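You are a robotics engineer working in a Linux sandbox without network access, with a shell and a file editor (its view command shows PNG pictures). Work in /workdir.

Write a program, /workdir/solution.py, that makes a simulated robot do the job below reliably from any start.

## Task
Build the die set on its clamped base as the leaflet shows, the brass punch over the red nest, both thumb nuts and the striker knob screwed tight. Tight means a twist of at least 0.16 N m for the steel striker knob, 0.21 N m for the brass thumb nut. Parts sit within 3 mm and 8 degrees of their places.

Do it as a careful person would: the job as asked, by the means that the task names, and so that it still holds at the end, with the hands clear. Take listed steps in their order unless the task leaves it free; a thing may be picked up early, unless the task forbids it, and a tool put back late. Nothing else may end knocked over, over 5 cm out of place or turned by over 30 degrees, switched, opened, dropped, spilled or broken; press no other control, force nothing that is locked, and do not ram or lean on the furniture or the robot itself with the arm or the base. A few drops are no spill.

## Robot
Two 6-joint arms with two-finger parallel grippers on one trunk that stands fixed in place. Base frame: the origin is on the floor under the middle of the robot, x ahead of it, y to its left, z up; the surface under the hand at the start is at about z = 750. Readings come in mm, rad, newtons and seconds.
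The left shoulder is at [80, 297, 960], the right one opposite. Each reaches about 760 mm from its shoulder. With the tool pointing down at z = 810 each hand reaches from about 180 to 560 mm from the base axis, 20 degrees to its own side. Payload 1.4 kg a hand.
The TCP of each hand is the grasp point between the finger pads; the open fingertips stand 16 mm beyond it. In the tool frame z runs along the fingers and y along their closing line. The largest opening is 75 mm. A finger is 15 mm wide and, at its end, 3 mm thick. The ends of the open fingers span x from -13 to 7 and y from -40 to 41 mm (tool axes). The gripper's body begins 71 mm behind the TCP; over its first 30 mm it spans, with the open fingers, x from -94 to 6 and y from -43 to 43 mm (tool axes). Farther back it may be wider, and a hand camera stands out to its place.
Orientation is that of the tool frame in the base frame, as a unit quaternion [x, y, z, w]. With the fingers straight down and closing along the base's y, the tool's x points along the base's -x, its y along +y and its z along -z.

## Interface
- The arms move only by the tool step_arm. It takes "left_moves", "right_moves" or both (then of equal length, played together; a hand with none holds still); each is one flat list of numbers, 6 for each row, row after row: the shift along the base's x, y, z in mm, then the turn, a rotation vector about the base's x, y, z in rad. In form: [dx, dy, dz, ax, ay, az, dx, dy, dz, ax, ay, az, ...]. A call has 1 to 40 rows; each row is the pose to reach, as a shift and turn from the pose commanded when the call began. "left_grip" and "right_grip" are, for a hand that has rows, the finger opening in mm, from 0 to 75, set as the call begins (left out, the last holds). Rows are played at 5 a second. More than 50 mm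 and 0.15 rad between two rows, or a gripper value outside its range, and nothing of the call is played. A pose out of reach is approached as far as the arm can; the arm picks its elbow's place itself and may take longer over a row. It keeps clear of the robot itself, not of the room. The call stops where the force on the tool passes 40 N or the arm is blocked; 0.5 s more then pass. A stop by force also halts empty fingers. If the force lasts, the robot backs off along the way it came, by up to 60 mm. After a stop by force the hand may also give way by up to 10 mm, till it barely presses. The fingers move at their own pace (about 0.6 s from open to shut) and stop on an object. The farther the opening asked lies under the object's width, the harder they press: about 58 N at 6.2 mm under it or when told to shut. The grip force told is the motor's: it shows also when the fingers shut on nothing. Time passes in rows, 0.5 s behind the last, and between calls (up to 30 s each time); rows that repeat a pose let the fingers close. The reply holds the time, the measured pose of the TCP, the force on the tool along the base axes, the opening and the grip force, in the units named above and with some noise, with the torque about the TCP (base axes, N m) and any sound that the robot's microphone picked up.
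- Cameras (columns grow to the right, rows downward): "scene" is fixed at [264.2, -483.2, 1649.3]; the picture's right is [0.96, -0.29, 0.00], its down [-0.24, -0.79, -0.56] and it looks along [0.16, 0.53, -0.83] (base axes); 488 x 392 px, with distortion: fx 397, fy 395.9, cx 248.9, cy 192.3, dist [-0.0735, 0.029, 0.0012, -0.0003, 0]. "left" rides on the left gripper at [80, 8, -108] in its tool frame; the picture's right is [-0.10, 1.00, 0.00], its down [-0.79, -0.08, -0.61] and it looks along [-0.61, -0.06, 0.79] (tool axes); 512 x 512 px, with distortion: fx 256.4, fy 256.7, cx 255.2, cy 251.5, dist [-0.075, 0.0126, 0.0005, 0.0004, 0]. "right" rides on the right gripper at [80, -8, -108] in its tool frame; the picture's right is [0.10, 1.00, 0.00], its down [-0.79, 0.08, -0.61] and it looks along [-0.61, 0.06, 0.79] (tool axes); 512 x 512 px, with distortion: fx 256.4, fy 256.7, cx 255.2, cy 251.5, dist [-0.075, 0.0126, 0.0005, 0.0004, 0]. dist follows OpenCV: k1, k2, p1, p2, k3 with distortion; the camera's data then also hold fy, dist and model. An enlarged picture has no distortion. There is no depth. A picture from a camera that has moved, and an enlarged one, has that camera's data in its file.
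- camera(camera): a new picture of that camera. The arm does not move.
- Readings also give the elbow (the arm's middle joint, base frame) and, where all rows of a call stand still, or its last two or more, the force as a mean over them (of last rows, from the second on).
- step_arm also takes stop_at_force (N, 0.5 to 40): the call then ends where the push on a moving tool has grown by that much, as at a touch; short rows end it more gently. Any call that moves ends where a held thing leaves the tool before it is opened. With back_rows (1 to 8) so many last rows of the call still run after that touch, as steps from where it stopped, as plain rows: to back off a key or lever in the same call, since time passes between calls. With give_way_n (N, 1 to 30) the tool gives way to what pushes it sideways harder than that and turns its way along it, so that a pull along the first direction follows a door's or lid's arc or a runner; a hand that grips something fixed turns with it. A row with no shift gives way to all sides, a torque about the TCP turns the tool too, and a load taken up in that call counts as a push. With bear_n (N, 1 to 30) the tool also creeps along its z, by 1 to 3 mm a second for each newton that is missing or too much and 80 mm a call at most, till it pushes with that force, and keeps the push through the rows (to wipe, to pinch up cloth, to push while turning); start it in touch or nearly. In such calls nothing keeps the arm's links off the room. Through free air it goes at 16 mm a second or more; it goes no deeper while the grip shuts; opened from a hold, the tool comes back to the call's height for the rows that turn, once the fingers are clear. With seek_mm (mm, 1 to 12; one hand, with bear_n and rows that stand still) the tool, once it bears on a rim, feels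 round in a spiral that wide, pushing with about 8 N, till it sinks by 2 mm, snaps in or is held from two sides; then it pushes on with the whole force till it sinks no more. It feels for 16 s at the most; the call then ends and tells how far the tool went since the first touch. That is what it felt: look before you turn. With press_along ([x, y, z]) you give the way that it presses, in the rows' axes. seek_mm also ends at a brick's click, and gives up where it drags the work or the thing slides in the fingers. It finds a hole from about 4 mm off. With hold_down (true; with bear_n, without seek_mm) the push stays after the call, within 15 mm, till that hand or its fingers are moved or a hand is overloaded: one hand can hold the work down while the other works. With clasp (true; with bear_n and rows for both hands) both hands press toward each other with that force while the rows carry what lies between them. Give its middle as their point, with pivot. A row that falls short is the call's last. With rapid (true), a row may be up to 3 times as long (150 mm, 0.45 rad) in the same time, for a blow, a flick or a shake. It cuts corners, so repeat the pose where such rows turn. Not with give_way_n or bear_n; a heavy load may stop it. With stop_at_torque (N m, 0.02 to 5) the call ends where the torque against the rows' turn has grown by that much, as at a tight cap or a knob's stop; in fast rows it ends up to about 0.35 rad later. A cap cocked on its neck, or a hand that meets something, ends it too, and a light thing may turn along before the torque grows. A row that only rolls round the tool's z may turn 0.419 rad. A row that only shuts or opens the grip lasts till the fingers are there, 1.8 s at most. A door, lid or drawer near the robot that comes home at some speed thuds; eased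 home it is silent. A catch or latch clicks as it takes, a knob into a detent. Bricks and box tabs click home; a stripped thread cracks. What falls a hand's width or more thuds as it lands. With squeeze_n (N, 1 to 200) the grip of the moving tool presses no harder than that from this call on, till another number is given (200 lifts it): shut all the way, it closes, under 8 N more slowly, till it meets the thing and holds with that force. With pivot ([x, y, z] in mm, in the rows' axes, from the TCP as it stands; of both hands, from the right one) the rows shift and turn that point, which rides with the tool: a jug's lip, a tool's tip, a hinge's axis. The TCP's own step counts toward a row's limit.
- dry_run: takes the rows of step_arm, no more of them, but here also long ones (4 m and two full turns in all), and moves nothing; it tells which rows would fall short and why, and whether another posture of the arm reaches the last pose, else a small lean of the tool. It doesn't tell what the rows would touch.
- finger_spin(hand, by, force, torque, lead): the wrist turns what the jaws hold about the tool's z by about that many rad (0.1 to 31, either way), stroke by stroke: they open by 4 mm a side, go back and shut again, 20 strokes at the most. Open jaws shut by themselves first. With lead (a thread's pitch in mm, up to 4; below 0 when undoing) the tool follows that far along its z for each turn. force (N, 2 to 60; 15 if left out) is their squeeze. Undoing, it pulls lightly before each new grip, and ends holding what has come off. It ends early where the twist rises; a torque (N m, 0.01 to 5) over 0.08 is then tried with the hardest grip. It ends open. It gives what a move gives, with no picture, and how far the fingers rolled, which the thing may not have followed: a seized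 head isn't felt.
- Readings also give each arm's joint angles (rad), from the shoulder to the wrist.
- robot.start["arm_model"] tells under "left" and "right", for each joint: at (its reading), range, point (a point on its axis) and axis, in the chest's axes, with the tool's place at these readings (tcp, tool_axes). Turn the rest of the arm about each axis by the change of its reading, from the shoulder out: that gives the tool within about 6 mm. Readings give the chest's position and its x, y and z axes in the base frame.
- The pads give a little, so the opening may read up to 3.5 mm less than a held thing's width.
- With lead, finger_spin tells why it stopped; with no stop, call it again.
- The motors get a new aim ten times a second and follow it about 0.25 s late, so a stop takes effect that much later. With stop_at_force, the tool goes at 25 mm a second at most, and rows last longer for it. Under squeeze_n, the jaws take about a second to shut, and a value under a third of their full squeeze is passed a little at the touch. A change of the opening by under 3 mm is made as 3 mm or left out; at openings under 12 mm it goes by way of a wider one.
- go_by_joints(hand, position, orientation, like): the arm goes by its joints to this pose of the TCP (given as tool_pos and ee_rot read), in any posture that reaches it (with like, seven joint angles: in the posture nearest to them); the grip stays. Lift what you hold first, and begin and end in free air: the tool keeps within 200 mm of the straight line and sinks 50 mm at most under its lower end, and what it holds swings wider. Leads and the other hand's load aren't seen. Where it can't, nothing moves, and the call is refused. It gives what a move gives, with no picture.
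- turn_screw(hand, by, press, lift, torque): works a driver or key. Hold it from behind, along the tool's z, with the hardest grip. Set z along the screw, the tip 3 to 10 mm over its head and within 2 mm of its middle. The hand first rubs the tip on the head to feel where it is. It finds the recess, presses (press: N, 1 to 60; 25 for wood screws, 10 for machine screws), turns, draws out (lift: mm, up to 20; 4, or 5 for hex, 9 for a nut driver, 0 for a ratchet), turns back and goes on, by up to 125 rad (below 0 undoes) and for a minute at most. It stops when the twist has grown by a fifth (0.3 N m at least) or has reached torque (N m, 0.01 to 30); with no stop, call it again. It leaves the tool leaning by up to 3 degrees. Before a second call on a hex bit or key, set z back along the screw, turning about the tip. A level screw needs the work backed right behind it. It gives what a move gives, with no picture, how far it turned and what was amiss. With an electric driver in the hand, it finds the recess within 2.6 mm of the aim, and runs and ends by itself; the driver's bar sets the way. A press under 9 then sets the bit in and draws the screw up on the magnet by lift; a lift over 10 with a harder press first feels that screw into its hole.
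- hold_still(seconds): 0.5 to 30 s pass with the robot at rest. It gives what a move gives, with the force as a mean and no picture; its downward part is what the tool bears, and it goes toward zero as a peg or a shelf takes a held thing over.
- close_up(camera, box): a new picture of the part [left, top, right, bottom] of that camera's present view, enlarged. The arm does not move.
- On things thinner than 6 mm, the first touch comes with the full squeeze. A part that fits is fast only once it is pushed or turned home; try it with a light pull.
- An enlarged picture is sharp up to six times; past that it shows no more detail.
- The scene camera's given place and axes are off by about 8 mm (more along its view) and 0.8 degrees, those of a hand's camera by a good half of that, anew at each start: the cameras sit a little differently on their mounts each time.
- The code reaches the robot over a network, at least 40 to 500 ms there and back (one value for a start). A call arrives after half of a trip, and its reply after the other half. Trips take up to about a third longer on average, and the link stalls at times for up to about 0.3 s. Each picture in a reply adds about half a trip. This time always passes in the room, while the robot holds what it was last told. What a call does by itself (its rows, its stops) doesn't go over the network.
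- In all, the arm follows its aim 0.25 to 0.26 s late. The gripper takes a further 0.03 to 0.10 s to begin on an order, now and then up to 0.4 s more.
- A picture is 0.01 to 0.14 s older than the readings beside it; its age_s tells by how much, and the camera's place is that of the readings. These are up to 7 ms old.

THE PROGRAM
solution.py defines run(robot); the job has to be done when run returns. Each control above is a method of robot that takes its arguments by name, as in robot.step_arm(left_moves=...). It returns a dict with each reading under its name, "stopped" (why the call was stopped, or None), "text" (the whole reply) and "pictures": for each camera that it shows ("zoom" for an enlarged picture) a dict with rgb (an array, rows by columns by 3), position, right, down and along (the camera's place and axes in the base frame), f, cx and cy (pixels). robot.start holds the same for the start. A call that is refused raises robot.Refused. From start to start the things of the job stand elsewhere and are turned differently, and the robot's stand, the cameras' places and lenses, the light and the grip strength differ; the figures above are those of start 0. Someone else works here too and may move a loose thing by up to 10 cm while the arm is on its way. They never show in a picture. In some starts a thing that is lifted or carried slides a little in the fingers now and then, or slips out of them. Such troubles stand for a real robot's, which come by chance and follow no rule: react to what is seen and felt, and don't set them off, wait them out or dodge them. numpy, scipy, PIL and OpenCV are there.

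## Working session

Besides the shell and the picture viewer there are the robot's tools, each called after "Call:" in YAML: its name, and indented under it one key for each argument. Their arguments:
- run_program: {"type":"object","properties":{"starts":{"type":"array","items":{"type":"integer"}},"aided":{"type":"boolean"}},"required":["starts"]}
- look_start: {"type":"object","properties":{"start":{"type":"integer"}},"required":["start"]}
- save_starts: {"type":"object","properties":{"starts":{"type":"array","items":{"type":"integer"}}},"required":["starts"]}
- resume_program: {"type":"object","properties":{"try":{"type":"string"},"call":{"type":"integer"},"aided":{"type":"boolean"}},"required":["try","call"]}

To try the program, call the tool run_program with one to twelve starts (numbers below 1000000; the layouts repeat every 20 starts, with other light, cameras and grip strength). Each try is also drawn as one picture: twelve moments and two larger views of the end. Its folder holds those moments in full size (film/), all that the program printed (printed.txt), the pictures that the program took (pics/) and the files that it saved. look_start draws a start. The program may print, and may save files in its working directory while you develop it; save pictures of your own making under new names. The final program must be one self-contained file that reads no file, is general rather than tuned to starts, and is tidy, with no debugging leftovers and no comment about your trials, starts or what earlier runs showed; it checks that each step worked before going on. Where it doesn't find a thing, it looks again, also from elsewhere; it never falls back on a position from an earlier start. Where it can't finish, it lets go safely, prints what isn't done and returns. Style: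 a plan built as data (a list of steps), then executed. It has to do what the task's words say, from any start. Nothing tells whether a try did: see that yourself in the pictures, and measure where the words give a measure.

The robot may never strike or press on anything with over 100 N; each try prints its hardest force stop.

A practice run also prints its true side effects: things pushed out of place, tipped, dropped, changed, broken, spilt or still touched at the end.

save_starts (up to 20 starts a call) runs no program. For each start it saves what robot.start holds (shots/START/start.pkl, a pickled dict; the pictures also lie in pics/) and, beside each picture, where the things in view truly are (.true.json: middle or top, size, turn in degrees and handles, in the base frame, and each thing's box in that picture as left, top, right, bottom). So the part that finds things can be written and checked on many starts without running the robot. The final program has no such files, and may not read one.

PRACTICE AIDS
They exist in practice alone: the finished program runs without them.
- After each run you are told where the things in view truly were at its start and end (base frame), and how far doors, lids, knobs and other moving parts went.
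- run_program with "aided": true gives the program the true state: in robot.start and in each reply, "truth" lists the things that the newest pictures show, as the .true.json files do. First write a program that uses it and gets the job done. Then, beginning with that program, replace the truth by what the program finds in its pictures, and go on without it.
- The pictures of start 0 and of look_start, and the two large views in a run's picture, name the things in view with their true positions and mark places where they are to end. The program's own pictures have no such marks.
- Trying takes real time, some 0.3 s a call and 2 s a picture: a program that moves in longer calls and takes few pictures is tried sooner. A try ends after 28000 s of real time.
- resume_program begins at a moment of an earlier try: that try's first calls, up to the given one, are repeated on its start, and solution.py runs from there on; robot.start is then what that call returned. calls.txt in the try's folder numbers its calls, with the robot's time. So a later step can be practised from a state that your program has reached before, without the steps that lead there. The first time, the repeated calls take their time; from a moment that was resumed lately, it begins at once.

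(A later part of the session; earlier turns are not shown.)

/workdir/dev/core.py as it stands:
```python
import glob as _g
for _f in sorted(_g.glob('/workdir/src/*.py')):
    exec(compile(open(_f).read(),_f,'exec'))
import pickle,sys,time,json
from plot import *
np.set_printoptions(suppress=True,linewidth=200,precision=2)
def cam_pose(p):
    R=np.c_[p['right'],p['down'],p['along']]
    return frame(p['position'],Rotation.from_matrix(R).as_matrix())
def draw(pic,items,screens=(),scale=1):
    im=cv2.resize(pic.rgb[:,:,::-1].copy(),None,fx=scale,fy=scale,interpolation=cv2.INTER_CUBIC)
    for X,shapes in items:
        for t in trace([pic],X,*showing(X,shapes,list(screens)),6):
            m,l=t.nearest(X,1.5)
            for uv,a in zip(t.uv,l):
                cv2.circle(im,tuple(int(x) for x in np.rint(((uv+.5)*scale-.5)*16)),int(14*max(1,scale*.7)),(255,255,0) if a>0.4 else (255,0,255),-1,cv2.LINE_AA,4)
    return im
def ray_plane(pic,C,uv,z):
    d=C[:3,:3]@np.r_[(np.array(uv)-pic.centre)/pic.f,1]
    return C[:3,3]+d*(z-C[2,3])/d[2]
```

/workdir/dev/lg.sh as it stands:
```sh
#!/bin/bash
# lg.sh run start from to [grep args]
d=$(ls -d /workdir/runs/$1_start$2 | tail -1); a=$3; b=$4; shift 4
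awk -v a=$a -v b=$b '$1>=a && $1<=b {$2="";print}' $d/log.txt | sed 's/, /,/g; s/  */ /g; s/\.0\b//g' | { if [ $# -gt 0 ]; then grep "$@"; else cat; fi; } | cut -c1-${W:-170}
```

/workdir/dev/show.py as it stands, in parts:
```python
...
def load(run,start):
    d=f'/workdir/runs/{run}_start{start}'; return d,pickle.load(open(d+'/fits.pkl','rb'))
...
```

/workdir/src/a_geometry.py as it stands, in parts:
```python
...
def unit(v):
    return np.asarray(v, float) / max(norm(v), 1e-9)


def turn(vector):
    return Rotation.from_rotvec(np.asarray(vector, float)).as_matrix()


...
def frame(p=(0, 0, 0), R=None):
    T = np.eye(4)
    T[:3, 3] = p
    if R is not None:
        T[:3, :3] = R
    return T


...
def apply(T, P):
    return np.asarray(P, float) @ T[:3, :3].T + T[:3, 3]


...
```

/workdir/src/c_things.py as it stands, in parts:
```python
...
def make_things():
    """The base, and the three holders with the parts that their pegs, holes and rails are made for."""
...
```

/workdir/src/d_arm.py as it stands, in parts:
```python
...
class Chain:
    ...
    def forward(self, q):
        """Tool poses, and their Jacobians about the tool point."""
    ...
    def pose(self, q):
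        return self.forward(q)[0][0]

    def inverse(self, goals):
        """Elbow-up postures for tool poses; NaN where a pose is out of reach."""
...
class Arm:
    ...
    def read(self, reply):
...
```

```bash
cd /workdir; grep -n STEP runs/018_start40/log.txt | cut -c1-90; grep STEP runs/018_start43/log.txt | tail -7| cut -c1-90; W=150 dev/lg.sh 018 40 0 9999 -E "stroke|PRINT|STEP 1[3-7]" | tail -75
```

```text
1:   0    0.0 STEP 0 find the base and the parts cpu 0
9:  19   22.2 STEP 1 take the measure of the arms cpu 3
16:  32   50.8 STEP 2 red nest in the pocket by the red dot cpu 4
42:  61   91.4 STEP 3 blue nest in the pocket by the blue dot cpu 8
77: 105  154.1 STEP 4 first spring on its post cpu 14
110: 142  200.8 STEP 5 second spring on its post cpu 16
143: 179  247.0 STEP 6 first bush on its spring cpu 18
176: 215  286.4 STEP 7 second bush on its spring cpu 21
209: 252  327.5 STEP 8 silver plate on the bushes cpu 23
242: 288  384.0 STEP 9 brass punch over the red nest cpu 27
287: 337  438.2 STEP 10 black punch over the blue nest cpu 31
320: 375  486.0 STEP 11 green plate on the posts cpu 34
361: 417  548.9 STEP 12 first thumb nut on its post cpu 38
389: 449  591.9 STEP 13 first thumb nut tight cpu 42
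449: 575  843.1 STEP 14 second thumb nut on its post cpu 48
614: 743  994.3 STEP 15 second thumb nut tight cpu 59
674: 870 1244.1 STEP 16 striker knob in the green plate cpu 65
698: 898 1281.9 STEP 17 striker knob tight cpu 68
 389  644.7 STEP 11 green plate on the posts cpu 32
 424  716.5 STEP 12 first thumb nut on its post cpu 38
 456  771.8 STEP 13 first thumb nut tight cpu 41
 568 1043.1 STEP 14 second thumb nut on its post cpu 46
 599 1093.7 STEP 15 second thumb nut tight cpu 49
 719 1393.7 STEP 16 striker knob in the green plate cpu 55
 748 1438.1 STEP 17 striker knob tight cpu 58
71 PRINT blue nest in the pocket by the blue dot: the blue nest isn't where it was
449 STEP 13 first thumb nut tight cpu 42
460 stroke l 50 -110 40 True head -109 tilt 19 bank 0 M 0.06 F [-8.1,2.8,-0.3] w 29.1 h 9.51 [([413,260,766],-64,0),([484,74,883],163,0)]
467 stroke l 50 -110 40 True head -109 tilt 19 bank 0 M 0.06 F [-2.6,1.3,2] w 28.6 h 8.9 [([413,260,766],-64,0),([484,74,882],2,0)]
474 stroke l 50 -110 40 True head -109 tilt 20 bank 0 M 0.08 F [-9.2,3.3,0.1] w 28.6 h 8.36 [([413,260,766],-64,0),([484,74,881],-155,0)]
481 stroke l 50 -110 40 True head -109 tilt 20 bank 0 M 0.09 F [3.8,-2.2,3.4] w 29.1 h 7.89 [([413,260,766],-64,0),([484,74,881],45,0)]
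488 stroke l 50 -110 40 True head -109 tilt 20 bank 0 M 0.09 F [-9.4,2.9,0.2] w 28.8 h 7.39 [([413,260,766],-64,0),([484,74,880],-117,0)]
495 stroke l 50 -110 40 True head -109 tilt 19 bank 0 M 0.07 F [-10.5,4.8,0.4] w 28.6 h 6.88 [([413,260,766],-64,0),([484,74,880],85,0)]
502 stroke l 50 -110 40 True head -109 tilt 19 bank 0 M 0.05 F [-9.6,3.7,-0.7] w 29.1 h 6.24 [([413,260,766],-64,0),([484,74,879],-73,0)]
509 stroke l 50 -110 40 True head -109 tilt 20 bank 0 M 0.08 F [-8.5,2.4,-0.3] w 28.8 h 5.72 [([413,260,766],-64,0),([484,74,879],126,0)]
516 stroke l 50 -110 40 True head -109 tilt 20 bank 0 M 0.07 F [-9.4,3.5,0.1] w 28.6 h 4.99 [([413,260,766],-64,0),([484,74,878],-33,0)]
523 stroke l 50 -110 40 True head -109 tilt 20 bank 0 M 0.07 F [-9.7,3.7,0.5] w 28.8 h 4.74 [([413,260,766],-64,0),([484,74,878],169,0)]
530 stroke l 50 -110 40 True head -109 tilt 20 bank 0 M 0.08 F [-7.5,2.1,0.5] w 29.1 h 4.04 [([413,260,766],-64,0),([484,74,877],8,0)]
537 stroke l 50 -110 40 True head -109 tilt 20 bank 0 M 0.03 F [-8.4,4.2,-0.2] w 28.6 h 3.49 [([413,260,766],-64,0),([484,74,876],-152,0)]
544 stroke l 50 -110 30 True head -109 tilt 20 bank 0 M 0.1 F [-9.8,2.6,-0.5] w 28.6 h 2.98 [([413,260,766],-64,0),([484,74,876],51,0)]
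551 stroke l 50 -110 30 False head -75 tilt 20 bank 0 M -0.34 F [8.1,-2.9,4.4] w 28.6 h 2.6 [([413,260,766],-64,0),([484,74,876],-60,0)]
558 stroke l 50 -110 30 False head 41 tilt 20 bank 0 M -0.27 F [-7.9,7.1,0] w 28.3 h 2.42 [([413,260,766],-64,0),([484,74,876],-61,0)]
565 stroke l 35 -110 10 False head 32 tilt 19 bank 0 M -0.08 F [-9,7,0.1] w 28.6 h 2.17 [([413,260,766],-64,0),([484,74,876],-65,0)]
572 stroke l 20 -110 10 False head 7 tilt 20 bank 0 M -0.1 F [-5.2,3.3,0] w 28.3 h 1.64 [([413,260,766],-64,0),([484,74,876],-66,0)]
575 STEP 14 second thumb nut on its post cpu 48
648 PRINT second thumb nut on its post: the second nut doesn't go in
712 PRINT second thumb nut on its post: the second nut doesn't go in
743 STEP 15 second thumb nut tight cpu 59
755 stroke r 115 -55 40 True head -54 tilt 19 bank 0 M 0.01 F [-7.2,-7.3,-2.2] w 28.6 h 9.19 [([484,-54,886],140,1),([484,74,876],-66,0)]
762 stroke r 115 -55 40 True head -53 tilt 20 bank 0 M 0.06 F [-7.1,-5.9,2.2] w 28.6 h 8.87 [([484,-54,883],-31,0),([484,74,876],-66,0)]
769 stroke r 115 -55 40 True head -54 tilt 19 bank 0 M 0.06 F [-6.8,-6.1,0.1] w 29.1 h 8.84 [([484,-54,882],160,0),([484,74,876],-66,0)]
776 stroke r 115 -55 40 True head -54 tilt 19 bank 0 M 0.09 F [-6.5,-6.1,-0.2] w 28.6 h 8.42 [([484,-54,881],-9,0),([484,74,876],-66,0)]
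783 stroke r 115 -55 40 True head -54 tilt 19 bank 0 M 0.08 F [-7.7,-6.8,0.3] w 28.8 h 7.68 [([484,-54,881],180,0),([484,74,876],-66,0)]
790 stroke r 115 -55 40 True head -54 tilt 19 bank 0 M 0.1 F [-1,-0.7,1.3] w 29.1 h 6.92 [([484,-54,880],10,0),([484,74,876],-66,0)]
797 stroke r 115 -55 40 True head -53 tilt 20 bank 0 M 0.08 F [-6.8,-5.4,0.2] w 28.6 h 6.77 [([484,-54,880],-159,0),([484,74,876],-66,0)]
804 stroke r 115 -55 40 True head -54 tilt 20 bank 0 M 0.08 F [-7.2,-4.9,0.9] w 28.6 h 6.24 [([484,-54,879],29,0),([484,74,876],-66,0)]
811 stroke r 115 -55 40 True head -54 tilt 20 bank 0 M 0.09 F [-8.1,-6.3,-0.5] w 29.1 h 5.78 [([484,-54,878],-141,0),([484,74,876],-66,0)]
818 stroke r 115 -55 40 True head -54 tilt 19 bank 0 M 0.09 F [-7.4,-6.5,1.3] w 28.6 h 5.32 [([484,-54,878],51,0),([484,74,876],-66,0)]
825 stroke r 115 -55 40 True head -54 tilt 19 bank 0 M 0.06 F [-7.4,-7.4,0.3] w 28.8 h 4.28 [([484,-54,877],-120,0),([484,74,876],-66,0)]
832 stroke r 115 -55 40 True head -54 tilt 19 bank 0 M 0.03 F [-6.5,-5.6,0.1] w 29.1 h 3.39 [([484,-54,877],72,0),([484,74,876],-66,0)]
839 stroke r 115 -55 40 True head -54 tilt 19 bank 0 M 0.1 F [-7.8,-6.1,-0.5] w 28.6 h 3.29 [([484,-54,876],-98,0),([484,74,876],-66,0)]
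846 stroke r 115 -55 40 False head -23 tilt 19 bank 0 M -0.19 F [6.4,4.8,4.3] w 29.1 h 3.09 [([484,-54,876],123,0),([484,74,876],-66,0)]
853 stroke r 115 -55 30 False head 103 tilt 19 bank 0 M -0.26 F [-10.8,-4.5,-0.9] w 28.6 h 2.1 [([484,-54,876],121,0),([484,74,876],-66,0)]
860 stroke r 100 -55 10 False head 94 tilt 19 bank 0 M -0.19 F [-9.7,-2.9,-0.3] w 28.3 h 2.2 [([484,-54,876],114,0),([484,74,876],-66,0)]
867 stroke r 85 -55 10 False head 82 tilt 19 bank 0 M -0.17 F [-8.9,-4,0.5] w 28.8 h 2.2 [([484,-54,876],112,0),([484,74,876],-66,0)]
870 STEP 16 striker knob in the green plate cpu 65
898 STEP 17 striker knob tight cpu 68
910 stroke r 110 -40 40 True head -38 tilt 30 bank 0 M 0.1 F [-4.4,-7.6,-0.1] w 26.6 h 7.28 [([484,11,881],69,0)]
917 stroke r 110 -40 40 True head -39 tilt 30 bank 0 M 0.08 F [-6.1,-6.5,-0.3] w 26.6 h 7.28 [([484,11,880],-81,0)]
924 stroke r 110 -40 40 True head -38 tilt 29 bank 0 M 0.09 F [-6.3,-7.9,-0.8] w 26.6 h 7.28 [([484,11,880],131,0)]
931 stroke r 110 -40 40 True head -38 tilt 30 bank 0 M 0.09 F [-6.5,-8.2,0.2] w 26.9 h 7.05 [([484,11,879],-18,0)]
938 stroke r 110 -40 40 True head -39 tilt 30 bank 0 M 0.05 F [-5.1,-7,-0.1] w 26.6 h 7.05 [([484,11,879],-170,0)]
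945 stroke r 110 -40 40 True head -39 tilt 30 bank 0 M 0.06 F [-6,-7,-0.4] w 26.3 h 7.05 [([484,11,878],40,0)]
952 stroke r 110 -40 40 True head -38 tilt 30 bank 0 M 0.1 F [-0.6,-2.4,0.5] w 26.6 h 3.94 [([484,11,878],-110,0)]
959 stroke r 110 -40 40 True head -39 tilt 30 bank 0 M 0.09 F [3.4,2.6,4.4] w 26.6 h 3.94 [([484,11,877],99,0)]
966 stroke r 110 -40 40 True head -38 tilt 30 bank 0 M 0.08 F [-0.2,-0.8,3] w 26.6 h 3.53 [([484,11,877],-50,0)]
973 stroke r 110 -40 30 True head -39 tilt 30 bank 0 M 0.03 F [5.3,5.4,3.7] w 26.6 h 2.91 [([484,11,876],159,0)]
980 stroke r 110 -40 30 True head -38 tilt 30 bank 0 M 0.09 F [-7,-7.2,-0.3] w 26.6 h 2.91 [([484,11,875],10,0)]
987 stroke r 110 -40 30 True head -39 tilt 30 bank -1 M 0.06 F [-7.1,-6.8,-0.5] w 26.6 h 2.91 [([484,11,875],-141,0)]
994 stroke r 110 -40 30 True head -39 tilt 30 bank 0 M 0.09 F [-5.4,-6.5,1.4] w 26.3 h 2.91 [([484,11,874],69,0)]
1001 stroke r 110 -40 30 False head 53 tilt 29 bank 0 M -0.08 F [-6.1,-3.8,-0.1] w 26.6 h 0.28 [([484,11,874],11,0)]
1009 stroke r 95 -40 10 True head -37 tilt 30 bank 0 M 0.21 F [-6.7,-8.1,-0.5] w 26.6 h 1.42 [([484,11,874],-121,0)]
1016 stroke r 110 -40 30 False head 96 tilt 29 bank 0 M -0.31 F [-7.9,-2.9,0.7] w 26.3 h 1.72 [([484,11,874],-129,0)]
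1023 stroke r 95 -40 10 False head 82 tilt 30 bank 0 M -0.16 F [-9.2,-5,0] w 26.3 h 1.96 [([484,11,874],-141,0)]
1030 stroke r 80 -40 10 False head 79 tilt 29 bank 0 M -0.08 F [-7.7,-4.2,-1] w 26.3 h 1.44 [([484,11,874],-141,0)]
1034 PRINT The die set is built.
```

```bash
cd /workdir; for s in 40 43 52 55; do echo "== $s"; awk '/STEP/{if(n)print name,"looks",k,"downs",n,"false",f; name=$4" "$5" "$6; n=0;f=0;k=0} / down /{n++; if($0~/False/)f++} /look miss/{k++} END{print name,n,f}' runs/018_start$s/log.txt | tr '\n' ';'; echo; done; W=130 dev/lg.sh 018 40 575 650 -E "down|look miss|picked|approach|grip"
```

```text
== 40
2 red nest looks 3 downs 5 false 0;3 blue nest looks 3 downs 5 false 0;4 first spring looks 4 downs 9 false 0;5 second spring looks 4 downs 9 false 0;6 first bush looks 4 downs 9 false 1;7 second bush looks 4 downs 9 false 0;8 silver plate looks 4 downs 9 false 0;9 brass punch looks 6 downs 15 false 3;10 black punch looks 4 downs 9 false 1;11 green plate looks 6 downs 11 false 3;12 first thumb looks 3 downs 7 false 1;14 second thumb looks 31 downs 56 false 27;16 striker knob looks 3 downs 3 false 1;17 striker knob 0 0;
== 43
2 red nest looks 3 downs 5 false 0;3 blue nest looks 3 downs 5 false 0;4 first spring looks 4 downs 9 false 1;5 second spring looks 4 downs 9 false 0;6 first bush looks 4 downs 9 false 0;7 second bush looks 4 downs 9 false 1;8 silver plate looks 6 downs 15 false 2;9 brass punch looks 4 downs 9 false 1;10 black punch looks 10 downs 22 false 5;11 green plate looks 4 downs 8 false 1;12 first thumb looks 3 downs 7 false 1;14 second thumb looks 3 downs 7 false 1;16 striker knob looks 3 downs 4 false 1;17 striker knob 0 0;
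== 52
2 red nest looks 3 downs 5 false 0;3 blue nest looks 3 downs 5 false 0;4 first spring looks 4 downs 9 false 0;5 second spring looks 4 downs 9 false 0;6 first bush looks 4 downs 9 false 0;7 second bush looks 4 downs 9 false 0;8 silver plate looks 4 downs 9 false 0;9 brass punch looks 3 downs 6 false 0;10 black punch looks 3 downs 6 false 0;11 green plate looks 4 downs 8 false 1;12 first thumb looks 3 downs 6 false 1;14 second thumb looks 3 downs 7 false 1;16 striker knob looks 6 downs 7 false 4;17 striker knob 0 0;
== 55
2 red nest looks 3 downs 5 false 0;3 blue nest looks 3 downs 5 false 0;4 first spring looks 4 downs 9 false 0;5 second spring looks 4 downs 9 false 0;6 first bush looks 4 downs 9 false 0;7 second bush looks 5 downs 10 false 1;8 silver plate looks 4 downs 9 false 1;9 brass punch looks 3 downs 6 false 0;10 black punch looks 3 downs 6 false 0;11 green plate looks 5 downs 10 false 1;12 first thumb looks 3 downs 8 false 1;13 first thumb 0 0;
575 grip second nut left head -96 tilt 30 bank 0
586 picked 29.1 off [1.2,0.5,-3.1] [0.1,0.7,-0.1]
590 look miss [-3.1,0.9,25.6] lean 0.81 w 29.1
590 approach head -81 tilt 30 bank 0
593 look miss [-2.8,-1.2,17.3] lean 0.88 w 29.1
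594 down 15 [0,0] True miss [-2.9,-0.5,16.3] F [1.8,-0.3,1.9]
595 down 12 [0,0] False miss [-2.9,-0.8,15.6] F [-2.2,2.8,3.4]
598 look miss [0.2,-0.4,18.8] lean 0.09 w 29.1
599 down 15 [-0.1,0.1] True miss [-1.1,-0.1,17.4] F [-6.6,3.9,-0.3]
600 down 12 [-0.1,0.1] False miss [-0.6,-0.5,16.9] F [-3.4,3.3,2.4]
603 look miss [-0.3,0.7,18.9] lean 0.35 w 29.1
604 down 15 [0,-0.4] True miss [-1.2,-0.3,17.8] F [7.6,-4.6,4.6]
605 down 12 [0,-0.4] False miss [-0.3,-1.2,16] F [3.6,-1.2,11]
608 look miss [-0.1,-0.1,19.8] lean 0.34 w 29.1
609 down 15 [0.4,0.5] True miss [-1.1,-0.8,17.7] F [7.4,-4.2,5.9]
610 down 12 [0.4,0.5] False miss [-0.4,-1.3,16] F [-6.2,4.4,6.6]
613 look miss [-0.4,0.1,19] lean 0.28 w 29.1
614 down 15 [-0.8,-0.1] True miss [-1.5,0.1,17.8] F [7.7,-3.7,5.8]
615 down 12 [-0.8,-0.1] False miss [-1,0.1,15.9] F [-10.2,7,5.4]
618 look miss [0.4,0.2,18.9] lean 0.12 w 29.1
619 down 15 [0.8,-0.5] True miss [0.1,-0.5,17.6] F [7.5,-3.8,5.4]
620 down 12 [0.8,-0.5] False miss [0.4,-0.7,17] F [5.8,-1.8,8.9]
623 look miss [-1,0.4,19.5] lean 0.31 w 29.1
624 down 15 [-0.3,1.2] True miss [-0.7,0.1,17.8] F [8.2,-4.7,5.1]
625 down 12 [-0.3,1.2] False miss [0.5,1.6,16.3] F [1.1,-0.2,7.8]
628 look miss [-1.4,0.4,17.9] lean 0.94 w 29.1
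629 down 15 [-0.6,-1.2] True miss [-1.7,0.2,17.6] F [8.5,-5.4,4.3]
630 down 12 [-0.6,-1.2] False miss [-1.3,-0.4,16.1] F [4.6,-0.7,11]
633 look miss [-0.8,0.4,19.6] lean 0.09 w 29.1
634 down 15 [1.5,0.5] False miss [-0.6,-0,16.7] F [6.4,-1.4,8.9]
637 look miss [-0.9,0.6,17.8] lean 0.16 w 29.1
638 down 15 [-1.5,0.6] True miss [-1.9,0.7,17.9] F [6.5,-4.8,4.7]
639 down 12 [-1.5,0.6] False miss [-0.6,-0.1,16.1] F [-10.4,8.7,4.8]
642 look miss [-0.7,0.4,19.4] lean 0.17 w 29.1
643 down 15 [0.7,-1.4] True miss [-0.8,-0.6,17.9] F [8.1,-4.3,4]
644 down 12 [0.7,-1.4] False miss [-0.6,-0.8,15.9] F [3.9,-0.4,11.3]
647 look miss [-0.3,0,19.2] lean 0.38 w 29.1
648 down 15 [0.5,1.5] False miss [-0.7,-0.2,16.8] F [5.3,-2.2,9.3]
```

```bash
cd /workdir; grep -l "seek" dev/*.py runs/*/calls.txt 2>/dev/null; grep -h "seek\|bear" runs/*/calls.txt | head; grep -n "seek\|bear" dev/e*.py | cut -c1-220 | head; W=130 dev/lg.sh 018 40 712 745 -E "down|look miss|picked|approach|grip|measured"; W=130 dev/lg.sh 018 43 330 389 -E "down|look miss|picked|approach|grip|measured|PRINT"
```

```text
712 down 12 [0.5,1.5] False miss [0.6,1.4,17.5] F [7,-3.7,7]
717 look miss [-0.6,-0.2,28.5] lean 0.42 w 29.1
717 approach head -81 tilt 34 bank 0
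720 look miss [-1.1,-0,18.2] lean 0.42 w 29.1
721 down 15 [0,0] True miss [0.3,0.7,17.5] F [4.5,-3.1,1.3]
722 down 12 [0,0] False miss [0.9,0.2,16.9] F [7.2,-4.1,5.6]
725 look miss [0.5,1.1,20.6] lean 0.18 w 29.1
726 down 15 [-0.1,0.1] True miss [-0.4,-0.4,17.6] F [8.5,-4.7,3.8]
727 down 12 [-0.1,0.1] False miss [-0.2,0,16.3] F [0.9,0.6,7.3]
730 look miss [-0.4,-0.1,19.8] lean 0.4 w 29.1
731 down 15 [0,-0.4] True miss [-2,-0.9,16.6] F [8.1,-4.2,3.8]
732 down 12 [0,-0.4] True miss [-2.3,-1.8,11.5] F [1.1,1,1.4]
733 down 10 [0,-0.4] True miss [-2.5,-1.2,9.8] F [-7.3,6.6,-1.1]
734 down 9 [0,0] True miss [-2.7,-1.1,8.9] F [-11.7,9.6,-1]
735 down 7 [0,0] True miss [-2.8,-1.3,8.6] F [-10,8.7,2.5]
736 down 5 [0,0] True miss [-2.9,-1.5,8.3] F [-2.8,4.3,7.3]
737 down 3 [0,0] False miss [-2.8,-1.5,7.6] F [2.8,1,12.6]
739 look miss [-3.4,-0.8,8.7] lean 0.52 w 29.1
743 measured second nut [0.1,0.1,9] [([484,-54,883],-50,0),([484,74,876],-66,0)]
330 picked 17.4 off [-0,0,-0.4] [0,0.4,0.3]
335 look miss [0.7,0.2,42.7] lean 0.59 w 17.4
335 approach head -90 tilt 40 bank 0
338 look miss [-0.7,-0.5,31.4] lean 0.39 w 17.4
339 down 27 [0,0] True miss [0.9,-1.1,27] F [0.8,-0.4,2.8]
340 down 24 [0,0] True miss [2.6,-0.9,26.1] F [-5.4,3.2,3.3]
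341 down 20 [0,0] True miss [3.2,1.5,22.8] F [-0.7,-0.6,1.5]
342 down 2.5 [0,0] False miss [3.9,0.6,6] F [0.4,0.6,3.9]
344 look miss [3.2,0.1,6] lean 5.79 w 17.3
344 PRINT black punch over the blue nest: the black punch sticks above its place
350 look miss [0.2,-2.9,39.2] lean 0.64 w 17.3
350 approach head -100 tilt 46 bank 0
353 look miss [-2.2,-0.8,30.9] lean 0.39 w 17.3
354 down 27 [0,0] True miss [-0.5,-2.3,26.6] F [2,0.5,3]
355 down 24 [0,0] True miss [1.2,-2.6,26.2] F [6.9,-0.2,7.9]
356 down 20 [0,0] False miss [1.6,-2.4,25.1] F [-1.6,1.8,8.3]
359 look miss [-1.7,-0.6,30.4] lean 1.06 w 17.3
360 down 27 [-0.1,0.1] True miss [2,-1,27.2] F [7.4,-1.5,3.6]
361 down 24 [-0.1,0.1] True miss [2,-0.6,26.2] F [-10,4.1,2]
362 down 20 [-0.1,0.1] False miss [4.3,-1.3,25.7] F [3.1,-0.2,8]
365 look miss [-1.4,-0,32.3] lean 2.26 w 17.3
366 down 27 [0,-0.4] True miss [-0.4,-1.3,27.5] F [3.1,-1,-0.6]
367 down 24 [0,-0.4] True miss [1.4,-1.1,26] F [-8.3,2.9,1.6]
368 down 20 [0,-0.4] False miss [3.5,-1.8,25.4] F [-3.1,2.4,5.4]
371 look miss [-0.8,-0.8,30.9] lean 1.07 w 17.3
372 down 27 [0.4,0.5] True miss [0.7,0.5,26.6] F [2.3,-0.1,2.1]
373 down 24 [0.4,0.5] True miss [2.4,-0.2,26] F [3.6,0.4,6.3]
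374 down 20 [0.4,0.5] False miss [4.6,-0.5,25.4] F [0.8,0.9,6.4]
377 look miss [-2.2,0.4,31.3] lean 1.97 w 17.3
378 down 27 [-0.8,-0.1] True miss [-1.2,0.5,27.4] F [5,-1.3,0.7]
379 down 24 [-0.8,-0.1] True miss [0.1,-0.7,25.5] F [-7.1,3.2,2.4]
380 down 20 [-0.8,-0.1] True miss [2.4,-0.9,22.2] F [-0.1,0,1.2]
381 down 2.5 [0,0] True miss [2.1,-0.3,4.4] F [-0.3,0.4,2.4]
382 down -1 [0,0] True miss [1.6,0.2,1] F [-0.3,0.8,1]
383 down -3 [0,0] True miss [1.4,0.3,-1.2] F [0.3,-0.2,1.9]
385 look miss [2.7,-0.3,0.2] lean 0.53 w 17.2
389 measured black punch [0.1,0,-0] [([484,-13,839],-115,0)]
389 grip green plate right head -58 tilt 25 bank 0
```

```bash
cd /workdir/dev; cat > t28.py <<'E'
from core import *
def series(run,start):
    R=pickle.load(open(f'/workdir/runs/{run}_start{start}/rep.pkl','rb'))
    st=pickle.load(open(f'/workdir/runs/{run}_start{start}/st/00.pkl','rb'))
    class Rb: pass
    rb=Rb(); rb.start=pickle.load(open(f'/workdir/shots/{start%20}/start.pkl','rb'))
    arms={h:Arm(rb,h) for h in ('left','right')}
    for h,a in arms.items():
        a.chain.__dict__.update(st['arms'][h]['chain']); a.command=st['arms'][h]['command']; a.q=st['arms'][h]['q']
    out=[]
    for i,(n,k,r) in enumerate(R):
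        if n!='step_arm': continue
        h='left' if 'left_moves' in k else 'right'; a=arms[h]; rows=np.array(k[h+'_moves']).reshape(-1,6); q0=a.q.copy()
        a.command=frame(a.command[:3,3]+rows[-1,:3],turn(rows[-1,3:])@a.command[:3,:3]); a.read(r)
        aim=a.chain.inverse(a.command)[0]
        out.append(dict(i=i+1,h=h,aim=aim,q=a.q.copy(),dq=a.q-q0,stopped=r['stopped'],F=a.force,rows=len(rows),J=a.chain.forward(a.q)[1][0],w=a.width))
        if r['stopped']: a.command=a.chain.pose(a.q)
    return out
if __name__=='__main__':
    np.set_printoptions(precision=1)
    for s in series(sys.argv[1],int(sys.argv[2])):
        if int(sys.argv[3])<=s['i']<=int(sys.argv[4]): print(s['i'],s['h'][0],s['rows'],'dq',np.round(s['dq']*1e3).astype(int),'lead',(s['aim']-s['q'])*1e3,'F',np.round(s['F']).astype(int))
E
python3 t28.py 018 43 324 384
```

```text
325 l 4 dq [  9  42  49 -90   0   3] lead [ -0.4   2.8   7.6 -17.6 -13.2   8.2] F [2 1 1]
327 l 4 dq [ -2  15  18 -34  -2   1] lead [  0.1   2.5   8.8 -18.5 -11.6   7.4] F [-6  2  2]
328 l 1 dq [ 0  3 -2 -5 -2  3] lead [  0.4  -0.4  10.8 -13.   -9.9   4.3] F [-13   4   1]
329 l 9 dq [ -1 -34 -75 112  -1   0] lead [  0.3  -8.4   1.6   1.1 -10.6   7.8] F [ 8 -3 -3]
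331 l 6 dq [  -3  -55 -325  377   -2   -2] lead [  0.2  16.4 -28.   22.1 -10.3  -6.7] F [-9  2 -2]
332 l 12 dq [ 138 -325  572  -34 -213 -442] lead [  0.8  -5.2  -0.2 -10.4 -17.5  -8.8] F [ 3 -2  0]
333 l 3 dq [   0    3  132 -134   -3    0] lead [  0.4   3.4   2.  -14.3 -15.   -8.8] F [ 3 -1  1]
336 l 3 dq [  3   0  41 -38  11  -3] lead [  0.7   6.2  -2.  -10.1   5.1  -8.2] F [1 1 2]
339 l 3 dq [ -2   1  21 -26 -13   1] lead [-1.   4.6 -1.6 -7.2 -6.5 -9.3] F [1 0 3]
340 l 3 dq [  0  -1   8 -13  -6   1] lead [ 0.4  7.6 -1.3 -4.2 18.6 -9.9] F [-5  3  3]
341 l 3 dq [ -3   3  11 -21  -5  -4] lead [ 1.3  7.1 -0.9  3.2 23.5 -5.4] F [-1 -1  2]
342 l 6 dq [  4  10  51 -65   5   5] lead [-0.8 12.9 -8.1  8.9 18.1  5.2] F [0 1 4]
345 r 1 dq [-4 -3  3  2 -6 -3] lead [ 1.4  2.6 -3.   9.8 -3.7 -6.2] F [ 0  0 -1]
346 l 4 dq [   2  -28 -244  270    8    6] lead [-1.3 -9.8 10.8 -0.8 -2.1  2.4] F [-2  1 -4]
347 l 5 dq [ -57   82 -113  153 -167 -238] lead [ -3.2   4.2  -0.8   7.8 -23.  -12.2] F [-9  3 -2]
348 l 3 dq [  -2    3  143 -133   -9   -5] lead [ -1.6   0.1   3.3 -17.4 -14.4  -7. ] F [ 5 -2  1]
351 l 3 dq [ -3   5  23 -29   6   1] lead [  0.6  -1.6   9.8 -23.1   5.5  10.8] F [ 2 -2  1]
354 l 3 dq [  2   0  20 -23  -5   8] lead [  1.8   4.2  -1.2 -14.   11.9   5.2] F [2 0 3]
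355 l 3 dq [  1  -5  14 -16  -6   1] lead [  1.   10.8  -6.4  -8.1  17.8 -11.1] F [7 0 8]
356 l 3 dq [ 0  2  1 -4 -2 -1] lead [  1.3  11.2   3.6 -18.4  20.3 -10.2] F [-2  2  8]
357 l 3 dq [  1  -2 -24  27  14  -1] lead [  0.2   5.8 -10.1  11.6   5.8  -8.9] F [-2  0 -2]
360 l 3 dq [ -5   0  27 -37 -31  -1] lead [-1.2  5.5 -5.9  0.4 -1.2 -9.7] F [ 7 -2  4]
361 l 3 dq [-2  2  1 -3 -4 -2] lead [ 0.6  5.1  1.1 -7.  22.4 -7.6] F [-10   4   2]
362 l 3 dq [  2  -1   8 -12  -7   2] lead [ 0.5  9.   4.2 -8.7 29.8 -9.7] F [3 0 8]
363 l 3 dq [  0  -3 -32  44  22  -5] lead [ 0.8 -5.3  0.4  3.2  8.4 -4.6] F [ 2  0 -2]
366 l 3 dq [-11 -12  57 -58 -38   6] lead [ -1.5  -1.7  -1.7 -10.  -15.6   4.2] F [ 3 -1 -1]
367 l 3 dq [ -3   7   1  -8 -16  -2] lead [  1.    3.1   5.5 -12.5   0.6  -9.1] F [-8  3  2]
368 l 3 dq [  1   0   7 -11  -8   0] lead [  1.7   6.6   8.4 -15.   28.6  -9. ] F [-3  2  5]
369 l 3 dq [  1  -2 -29  40  21  -2] lead [ 0.2 -7.8 -0.2  2.9  7.1 -7.6] F [-1  1 -3]
372 l 3 dq [ -5   2  24 -36 -20  -1] lead [ -0.7   2.8   0.8  -7.2 -11.   -6.7] F [2 0 2]
373 l 3 dq [  0   0   8 -10  -9   0] lead [ 0.7  5.7  0.8 -7.2 17.6 -6.7] F [4 0 6]
374 l 3 dq [  0   1   6 -12 -12  -1] lead [ 0.9  7.9  4.4 -8.7 30.  -5.5] F [1 1 6]
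375 l 3 dq [  2 -10 -20  33  26  10] lead [-1.3 -3.  -5.2 12.9  3.5 -0. ] F [ 8 -2 -1]
378 l 3 dq [ -8  -1  30 -35 -28  -7] lead [ -2.8  -4.    4.7 -13.1 -22.4  -4.7] F [ 5 -1  1]
379 l 3 dq [ -2   6   3  -5 -15   1] lead [ -1.    2.    9.2 -17.9  -7.8   9.7] F [-7  3  2]
380 l 3 dq [  1  -1  20 -32  -7  11] lead [-0.6  6.3 -1.3  0.9 18.7 -1.6] F [0 0 1]
381 l 5 dq [  2  18  38 -57   7  -4] lead [ -0.7   9.1  -4.5   0.8  12.3 -11.5] F [0 0 2]
382 l 3 dq [-1  6  2 -6  1 -1] lead [ -1.7   7.    0.2  -4.1  11.6 -10.4] F [0 1 1]
383 l 3 dq [-1  2  6 -8  0 -1] lead [-1.2  7.8 -2.1 -2.1 11.6 -9.7] F [0 0 2]
```

```bash
cd /workdir; W=150 dev/lg.sh 018 40 575 612 -E "fit#"; for s in 40 43 52 55; do echo == $s; W=150 dev/lg.sh 018 $s 0 9999 -E "picked" | awk '{printf "%s %s %s; ", $3,$5,$6}'; echo; done
```

```text
579 fit#211 l peg board share 0.83 n 196 moved [1.4,-3.3,-2.2] [-0,-0,0.1] r [206]
580 fit#212 l second nut share 0.8 n 71 moved [-1,0.2,0.8] [-0.1,-0.1,-0] r [207]
582 fit#213 l second nut share 0.74 n 70 moved [0.1,-0,0.6] [0,0.1,-0] r [208]
586 fit#214 l held second nut share 0.74 n 57 moved [-2.3,1.8,1.3] [0.5,0.6,-0] r [209]
590 fit#215 l held second nut share 0.75 n 64 moved [0.1,0.1,-0.1] [0.1,0,-0] r [210,211]
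590 fit#216 l base share 0.69 n 163 moved [5.2,0,2.2] [0.3,-0.6,0] r [210,211]
593 fit#217 l held second nut share 0.73 n 62 moved [-0.2,0.2,0.1] [0.1,0,-0] r [212,213]
593 fit#218 l base share 0.69 n 152 moved [0.9,-0.5,0.5] [0,-0.2,-0] r [212,213]
598 fit#219 l held second nut share 0.75 n 64 moved [0,-0,-0] [0.1,-0,0] r [214,215]
598 fit#220 l base share 0.66 n 141 moved [-0.2,-0.2,-0.4] [0,-0.1,0.2] r [214,215]
603 fit#221 l held second nut share 0.75 n 64 moved [0,-0,-0] [0.1,0.1,-0] r [216,217]
603 fit#222 l base share 0.67 n 143 moved [-0.8,0.6,-0.8] [0.1,-0,0.1] r [216,217]
608 fit#223 l held second nut share 0.75 n 64 moved [-0.2,0.1,0] [0.3,0.4,-0] r [218,219]
608 fit#224 l base share 0.68 n 150 moved [-0.2,0.1,-0.4] [0.1,-0,0] r [218,219]
== 40
30.5 [-1.7,0,-0.3] [-0.4,-0.6,0.3]; 30.2 [-0.3,0.1,-1.8] [0.2,-0.4,-0.3]; 19.9 [-0.2,0.1,-1.4] [-0.2,-0.3,-0]; 20.2 [-0.5,0.1,-1.4] [-0.2,0.1,0.5]; 17.1 [-0.7,0.1,-0.4] [-0.2,0,0.4]; 17.1 [-0.2,0.1,-0.9] [0,-0.1,-0.1]; 39.5 [0.9,-0.1,0.3] [0.2,0,-0.1]; 17.4 [0.9,0.1,0.8] [0.2,0.6,-0.3]; 17.4 [-0.3,-0,-0.4] [-0.2,0.4,0]; 33.9 [-1.2,-0.1,-3.3] [0.1,0.3,-0.4]; 28.6 [-0.5,0.1,0.4] [0,-0.3,0.2]; 29.1 [1.2,0.5,-3.1] [0.1,0.7,-0.1]; 26.6 [-0.2,0,0.9] [0,-0.1,-0.1]; 
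== 43
30.6 [-1.7,0.2,0.1] [-0.1,-0.6,0.1]; 30.9 [-1,0.1,-1.7] [-0.1,-0.3,0.2]; 20.3 [-0.3,0.2,-1.7] [0.2,0,0.3]; 19.8 [-1.1,0.1,-2.6] [-0.3,-0,-0.1]; 16.8 [-0.5,0.1,0.5] [-0,0.1,0.1]; 17 [0.3,0.2,-0] [0.1,0.2,0.1]; 39.6 [-0.7,0.1,-1.5] [0.1,-0.2,-0.1]; 17.4 [-0.1,0.1,-1.8] [-0.1,0.5,0.1]; 17.4 [-0,0,-0.4] [0,0.4,0.3]; 33.8 [-0.9,0.1,-1.1] [0.1,-0,0]; 28.6 [-1.2,0.1,-0.3] [0.2,-0.5,-0.2]; 29 [-0.8,0.1,0.1] [0.1,-0.3,0.2]; 26.3 [1.8,-0.2,1.3] [0.1,-1.2,0.2]; 
== 52
30.4 [0.6,0.2,-0.1] [0.3,-0.3,0.1]; 30.8 [-0.2,0,-0.4] [-0.1,0.5,-0.1]; 20.8 [1.4,0.1,-0.9] [0.1,-0.2,-0.2]; 20.8 [0.7,0.2,-0.6] [-0.1,0.1,0.1]; 17 [-0.4,0.2,-2.4] [-0,-0.1,0.1]; 17.2 [-1.7,0.2,-0.9] [-0.2,-0.1,0.1]; 39.6 [-0.8,-0,-1.5] [-0,0,-0.1]; 17.6 [-0.4,0.1,-1.9] [-0,0.7,0]; 17.4 [0,-0,-0.2] [0,0.3,0]; 34.8 [-0.8,-0.4,-0.7] [0.1,-0.1,-0.2]; 29 [0.1,0,0.3] [-0.1,-0.5,-0.1]; 29 [-0.7,0.1,-0.2] [0,-0.5,0.1]; 26.8 [-0.8,0,-0.3] [-0,-0.4,-0.1]; 
== 55
30.4 [-1.4,0.3,0.6] [0.2,-0.4,0.3]; 30.8 [-0.2,0.2,-1.6] [-0.1,1.3,0.2]; 21.1 [-0.6,0.2,-1.6] [-0.1,-0.1,-0.3]; 21.1 [-2.3,0.2,-1.7] [-0.1,0.1,0.4]; 17.2 [-1.7,0.2,-0.3] [-0.2,0,-0.3]; 16.8 [0,0.3,0] [0,0.1,-0.4]; 39.8 [0.7,-0,-1.1] [0.1,0.2,0.4]; 17.6 [0,0.1,-1.2] [0.1,0.6,0]; 17.6 [-0.7,0.1,-0.1] [0.2,0.5,0.3]; 33.9 [-1,-0,-0.9] [0.1,-0.2,-0.1]; 28.5 [-1.1,0.1,0.9] [-0.1,-0.3,0.2]; 
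```

```bash
cd /workdir/dev; python3 show.py 018 40 520 213 214! 214 217_1 218_0 r213
```

```text
(no output)
```

View /workdir/tmp/m.png

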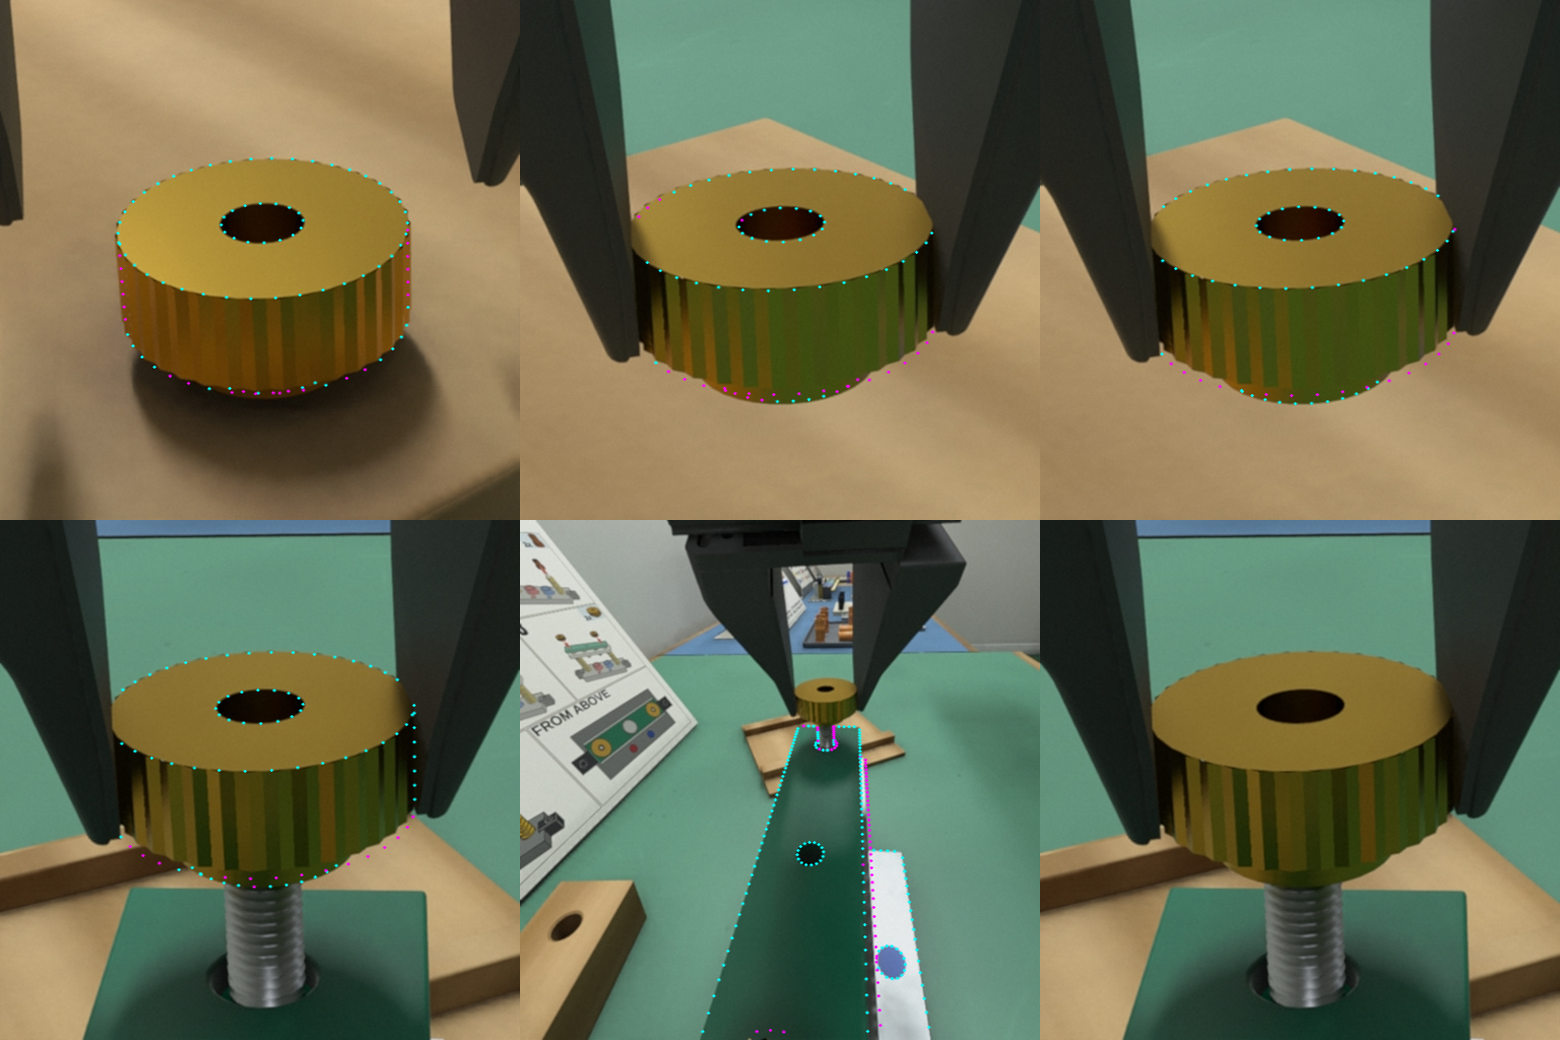

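```bash
cd /workdir/dev; cat > t29.py <<'E'
from show import *
from collections import defaultdict
D=defaultdict(list)
for s in (40,43,52,55):
    d,FS=load('018',s); prev=None; first=None
    for F in FS:
        if F['by']!='see_held':
            continue
        if F['name']!=prev: first=F['X0']; D[F['name'].split()[-1] if 'plate' not in F['name'] else F['name']].append([])
        prev=F['name']; k=F['name'].split()[-1] if 'plate' not in F['name'] else F['name']
        h={t.name:t.height for t in make_things()}[F['name']]
        a,b=apply(first,UP*h*.7),apply(F['X'],UP*h*.7); ray=unit(a); m=b-a
        D[k][-1].append((m@ray,m@np.cross(ray,[1,0,0]),m[0]))
for k,L in D.items():
    print(k)
    print('   depth first',[round(l[0][0],1) for l in L],'last',[round(l[-1][0],1) for l in L])
    print('   across first',[round(l[0][1],1) for l in L],'last',[round(l[-1][1],1) for l in L], 'side',[round(l[0][2],1) for l in L])
E
python3 t29.py | sed 's/np.float64//g; s/[()]//g'
```

```text
nest
   depth first [1.0, -0.9, 0.6, -0.3, 0.5, -0.1, 0.7, 0.0] last [1.1, 1.1, 1.0, 1.4, 1.1, 0.7, 1.8, 1.8]
   across first [0.4, 0.3, 0.4, 0.3, -0.3, -0.2, 0.3, 0.1] last [0.4, 0.4, 0.3, 0.4, -0.3, -0.2, 0.3, 0.2] side [0.3, -0.0, 0.3, 0.2, 0.2, 0.0, 0.4, 0.3]
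spring
   depth first [-0.3, 0.3, -0.7, 0.6, -1.0, -1.0, -0.6, 0.2] last [-0.8, -0.2, -1.0, 0.2, -0.9, -1.5, -1.3, -0.4]
   across first [0.4, 0.6, 0.1, 1.0, -0.8, -0.7, 0.8, 0.4] last [0.4, 0.5, 0.1, 0.9, -0.7, -0.8, 0.7, 0.4] side [0.1, 0.4, -0.0, 0.4, 0.0, 0.2, 0.1, 0.4]
bush
   depth first [0.3, 0.3, 0.8, -0.2, -2.1, 0.7, 0.8, 0.6] last [0.3, 0.3, 0.6, 0.1, -2.0, 0.5, 0.8, 0.7]
   across first [0.2, 0.1, 0.8, -0.0, 0.1, 0.9, 1.2, 0.5] last [0.1, 0.0, 0.8, -0.1, 0.0, 0.8, 1.2, 0.5] side [0.2, 0.2, 0.2, 0.1, 0.1, 0.3, 0.4, 0.2]
silver plate
   depth first [-0.2, -0.4, 0.0, -1.1] last [-0.3, -0.3, 0.0, -1.9]
   across first [-0.5, -0.1, 0.3, -1.1] last [-0.5, -0.2, 0.2, -0.9] side [-0.1, 0.1, -0.0, 0.1]
punch
   depth first [1.7, 0.5, -0.1, -0.3, -0.2, 0.5, -0.3, 1.0] last [-1.6, -0.4, -1.3, -0.9, 0.5, 0.1, -0.8, -0.9]
   across first [0.3, 0.3, 0.7, -0.0, 1.1, 0.7, 0.0, 1.0] last [0.0, 0.1, 0.3, -0.2, 1.1, 0.6, -0.1, 0.8] side [-0.2, 0.1, 0.1, 0.1, 0.1, 0.0, 0.0, 0.0]
green plate
   depth first [-1.4, -0.1, 0.6, -0.3] last [-1.6, -0.2, 0.4, -0.3]
   across first [2.1, -0.0, 0.4, 0.2] last [2.1, -0.2, 0.3, 0.0] side [-0.2, 0.1, -0.5, -0.0]
nut
   depth first [1.4, -3.0, 0.4, 0.7, 0.5, 0.5, 1.8] last [1.6, -3.3, 0.6, 0.5, 0.3, 0.6, 2.1]
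   across first [-0.1, 0.0, -0.1, 0.4, -0.2, -0.6, 0.6] last [-0.2, -0.3, -0.1, 0.2, -0.4, -0.7, 0.6] side [0.2, 0.2, 0.0, 0.2, 0.1, 0.1, 0.3]
knob
   depth first [1.7, 1.2, 0.4] last [1.3, 2.2, -0.0]
   across first [0.3, 0.6, -0.6] last [0.3, 0.2, -0.7] side [0.1, -0.2, 0.0]
```

```bash
cd /workdir; W=190 dev/lg.sh 018 43 735 800 -vE "fit#.*base" ; W=150 dev/lg.sh 018 52 0 9999 -A28 "STEP 16" | grep -v "fit#"
```

```text
735 fit#260 r held knob share 0.67 n 45 moved [-0.5,1.1,-0.7] [-0.4,-0,0] r [251,252]
735 fit#261 r green plate share 0.76 n 138 moved [2.1,1,2.1] [0.1,0.2,-0.3] r [251,252]
735 look miss [-1.1,0.9,19.4] lean 0.86 w 26.3
735 approach head -29 tilt 38 bank 0
738 fit#262 r held knob share 0.61 n 41 moved [0,-0.8,0.1] [-0.6,-0,-0] r [253,254]
738 fit#263 r green plate share 0.69 n 126 moved [-0.9,-0.3,0.2] [0,0.1,-0] r [253,254]
738 look miss [-1.1,0.4,11.8] lean 0.67 w 26.3
739 down 7 [0,0] True miss [-0.4,0.3,7.4] F [7.9,9.1,0.8]
740 down 5 [0,0] True miss [-0.3,0.1,6.6] F [-4.7,-6.8,-4.9]
741 down 3 [0,0] True miss [-0.4,0.1,6.4] F [2.1,2.1,0.9]
742 down 1 [0,0] False miss [1.2,1.5,6.1] F [5.1,5.4,4]
744 fit#264 r held knob share 0.69 n 40 moved [-0.1,0.1,-0.1] [0.3,0.2,0] r [255,256]
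744 fit#265 r green plate share 0.62 n 115 moved [0.5,0.6,-1.2] [-0,0.1,-0.1] r [255,256]
744 look miss [0.8,1.3,6.7] lean 0.89 w 26.3
745 TRUTH steel striker knob [484,9,881] -132 0
747 fit#266 r green plate share 0.62 n 156 moved [0.9,0.1,-0.5] [-0.2,0.1,0] r [257]
748 fit#267 r knob share 0.77 n 63 moved [-0,0.4,0.4] [0.6,-0,-0] r [258]
748 measured knob [-0,0.2,7.1] [([484,9,881],-132,0)]
748 STEP 17 striker knob tight cpu 58
751 fit#268 l green plate share 0.73 n 170 moved [0.4,-0.8,-1.3] [-0,0.1,0.2] r [259]
752 fit#269 l knob share 0.75 n 61 moved [-0.4,0.1,0.2] [0.3,0.1,0] r [260]
752 measured knob [-0.1,0.3,7.1] [([484,9,881],-132,0)]
757 fit#271 l knob share 0.73 n 65 moved [0.6,0.3,1] [0.1,0.1,-0] r [262]
760 TRUTH steel striker knob [486,9,885] 80 0
760 stroke l 40 -110 40 True head -109 tilt 29 bank 0 M 0.05 F [-6.7,2.7,-1.4] w 26.7 h 7.67 [([486,9,885],80,0)]
764 fit#273 l knob share 0.73 n 65 moved [-0.1,-0.1,-0.2] [0,0,-0] r [264]
767 stroke l 40 -110 40 True head -109 tilt 29 bank 0 M 0.09 F [-9.5,3.9,-0.3] w 26.7 h 7.71 [([484,9,881],-66,0)]
771 fit#275 l knob share 0.71 n 64 moved [0.4,0.3,-0.3] [0.1,0.1,-0] r [266]
774 stroke l 40 -110 40 True head -109 tilt 30 bank 0 M 0.08 F [-10,4.1,0.3] w 26.3 h 7.51 [([484,9,880],146,0)]
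778 fit#277 l knob share 0.74 n 62 moved [-0.3,0.3,-0.1] [-0,0,0] r [268]
781 stroke l 40 -110 40 True head -109 tilt 30 bank 0 M 0.08 F [-10.5,3.2,-0.5] w 26.7 h 7.45 [([484,9,880],-4,0)]
785 fit#279 l knob share 0.79 n 64 moved [0.4,-0.2,-0.9] [-0,-0,-0] r [270]
788 stroke l 40 -110 40 True head -109 tilt 30 bank -1 M 0.09 F [-10.4,2.8,0.7] w 26.7 h 6.78 [([484,9,879],-152,0)]
792 fit#281 l knob share 0.28 n 22 moved [0.8,0.4,-1.1] [0,-0,-0] r [272]
795 stroke l 40 -110 40 True head -109 tilt 29 bank -1 M 0.12 F [-10.3,4.3,0.7] w 26.7 h 6.75 [([484,9,879],59,0)]
799 fit#283 l knob share 0.73 n 59 moved [-0,-0.3,-0.8] [0,0,0] r [274]
670 STEP 16 striker knob in the green plate cpu 51
670 grip knob left head -62 tilt 40 bank 0
681 picked 26.8 off [-0.8,0,-0.3] [-0,-0.4,-0.1]
686 look miss [-1.4,1.5,22.5] lean 0.37 w 26.8
686 approach head -99 tilt 39 bank 0
689 look miss [-0.4,0.2,11.5] lean 0.81 w 26.8
690 down 7 [0,0] False miss [0.7,0.4,10.9] F [3.6,-1,0.7]
693 look miss [-0.2,0.1,13.6] lean 0.25 w 26.8
694 down 7 [-0.1,0.1] False miss [-0.5,0.7,11.5] F [-4.8,1.9,-0.1]
697 look miss [1.2,2.3,14.5] lean 0.42 w 26.8
698 down 7 [0,-0.4] True miss [0.2,0.2,10.2] F [2.7,-0.7,0.8]
699 down 5 [0,-0.4] False miss [0.4,-0.2,8.8] F [3,-2.1,1.4]
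702 look miss [-0.2,-0.1,12.2] lean 0.39 w 26.8
703 down 7 [0.4,0.5] True miss [0.4,0.2,9] F [5.5,-2.5,-0.5]
704 down 5 [0.4,0.5] True miss [0.1,-0.2,7.6] F [6.1,-2.1,3.9]
```

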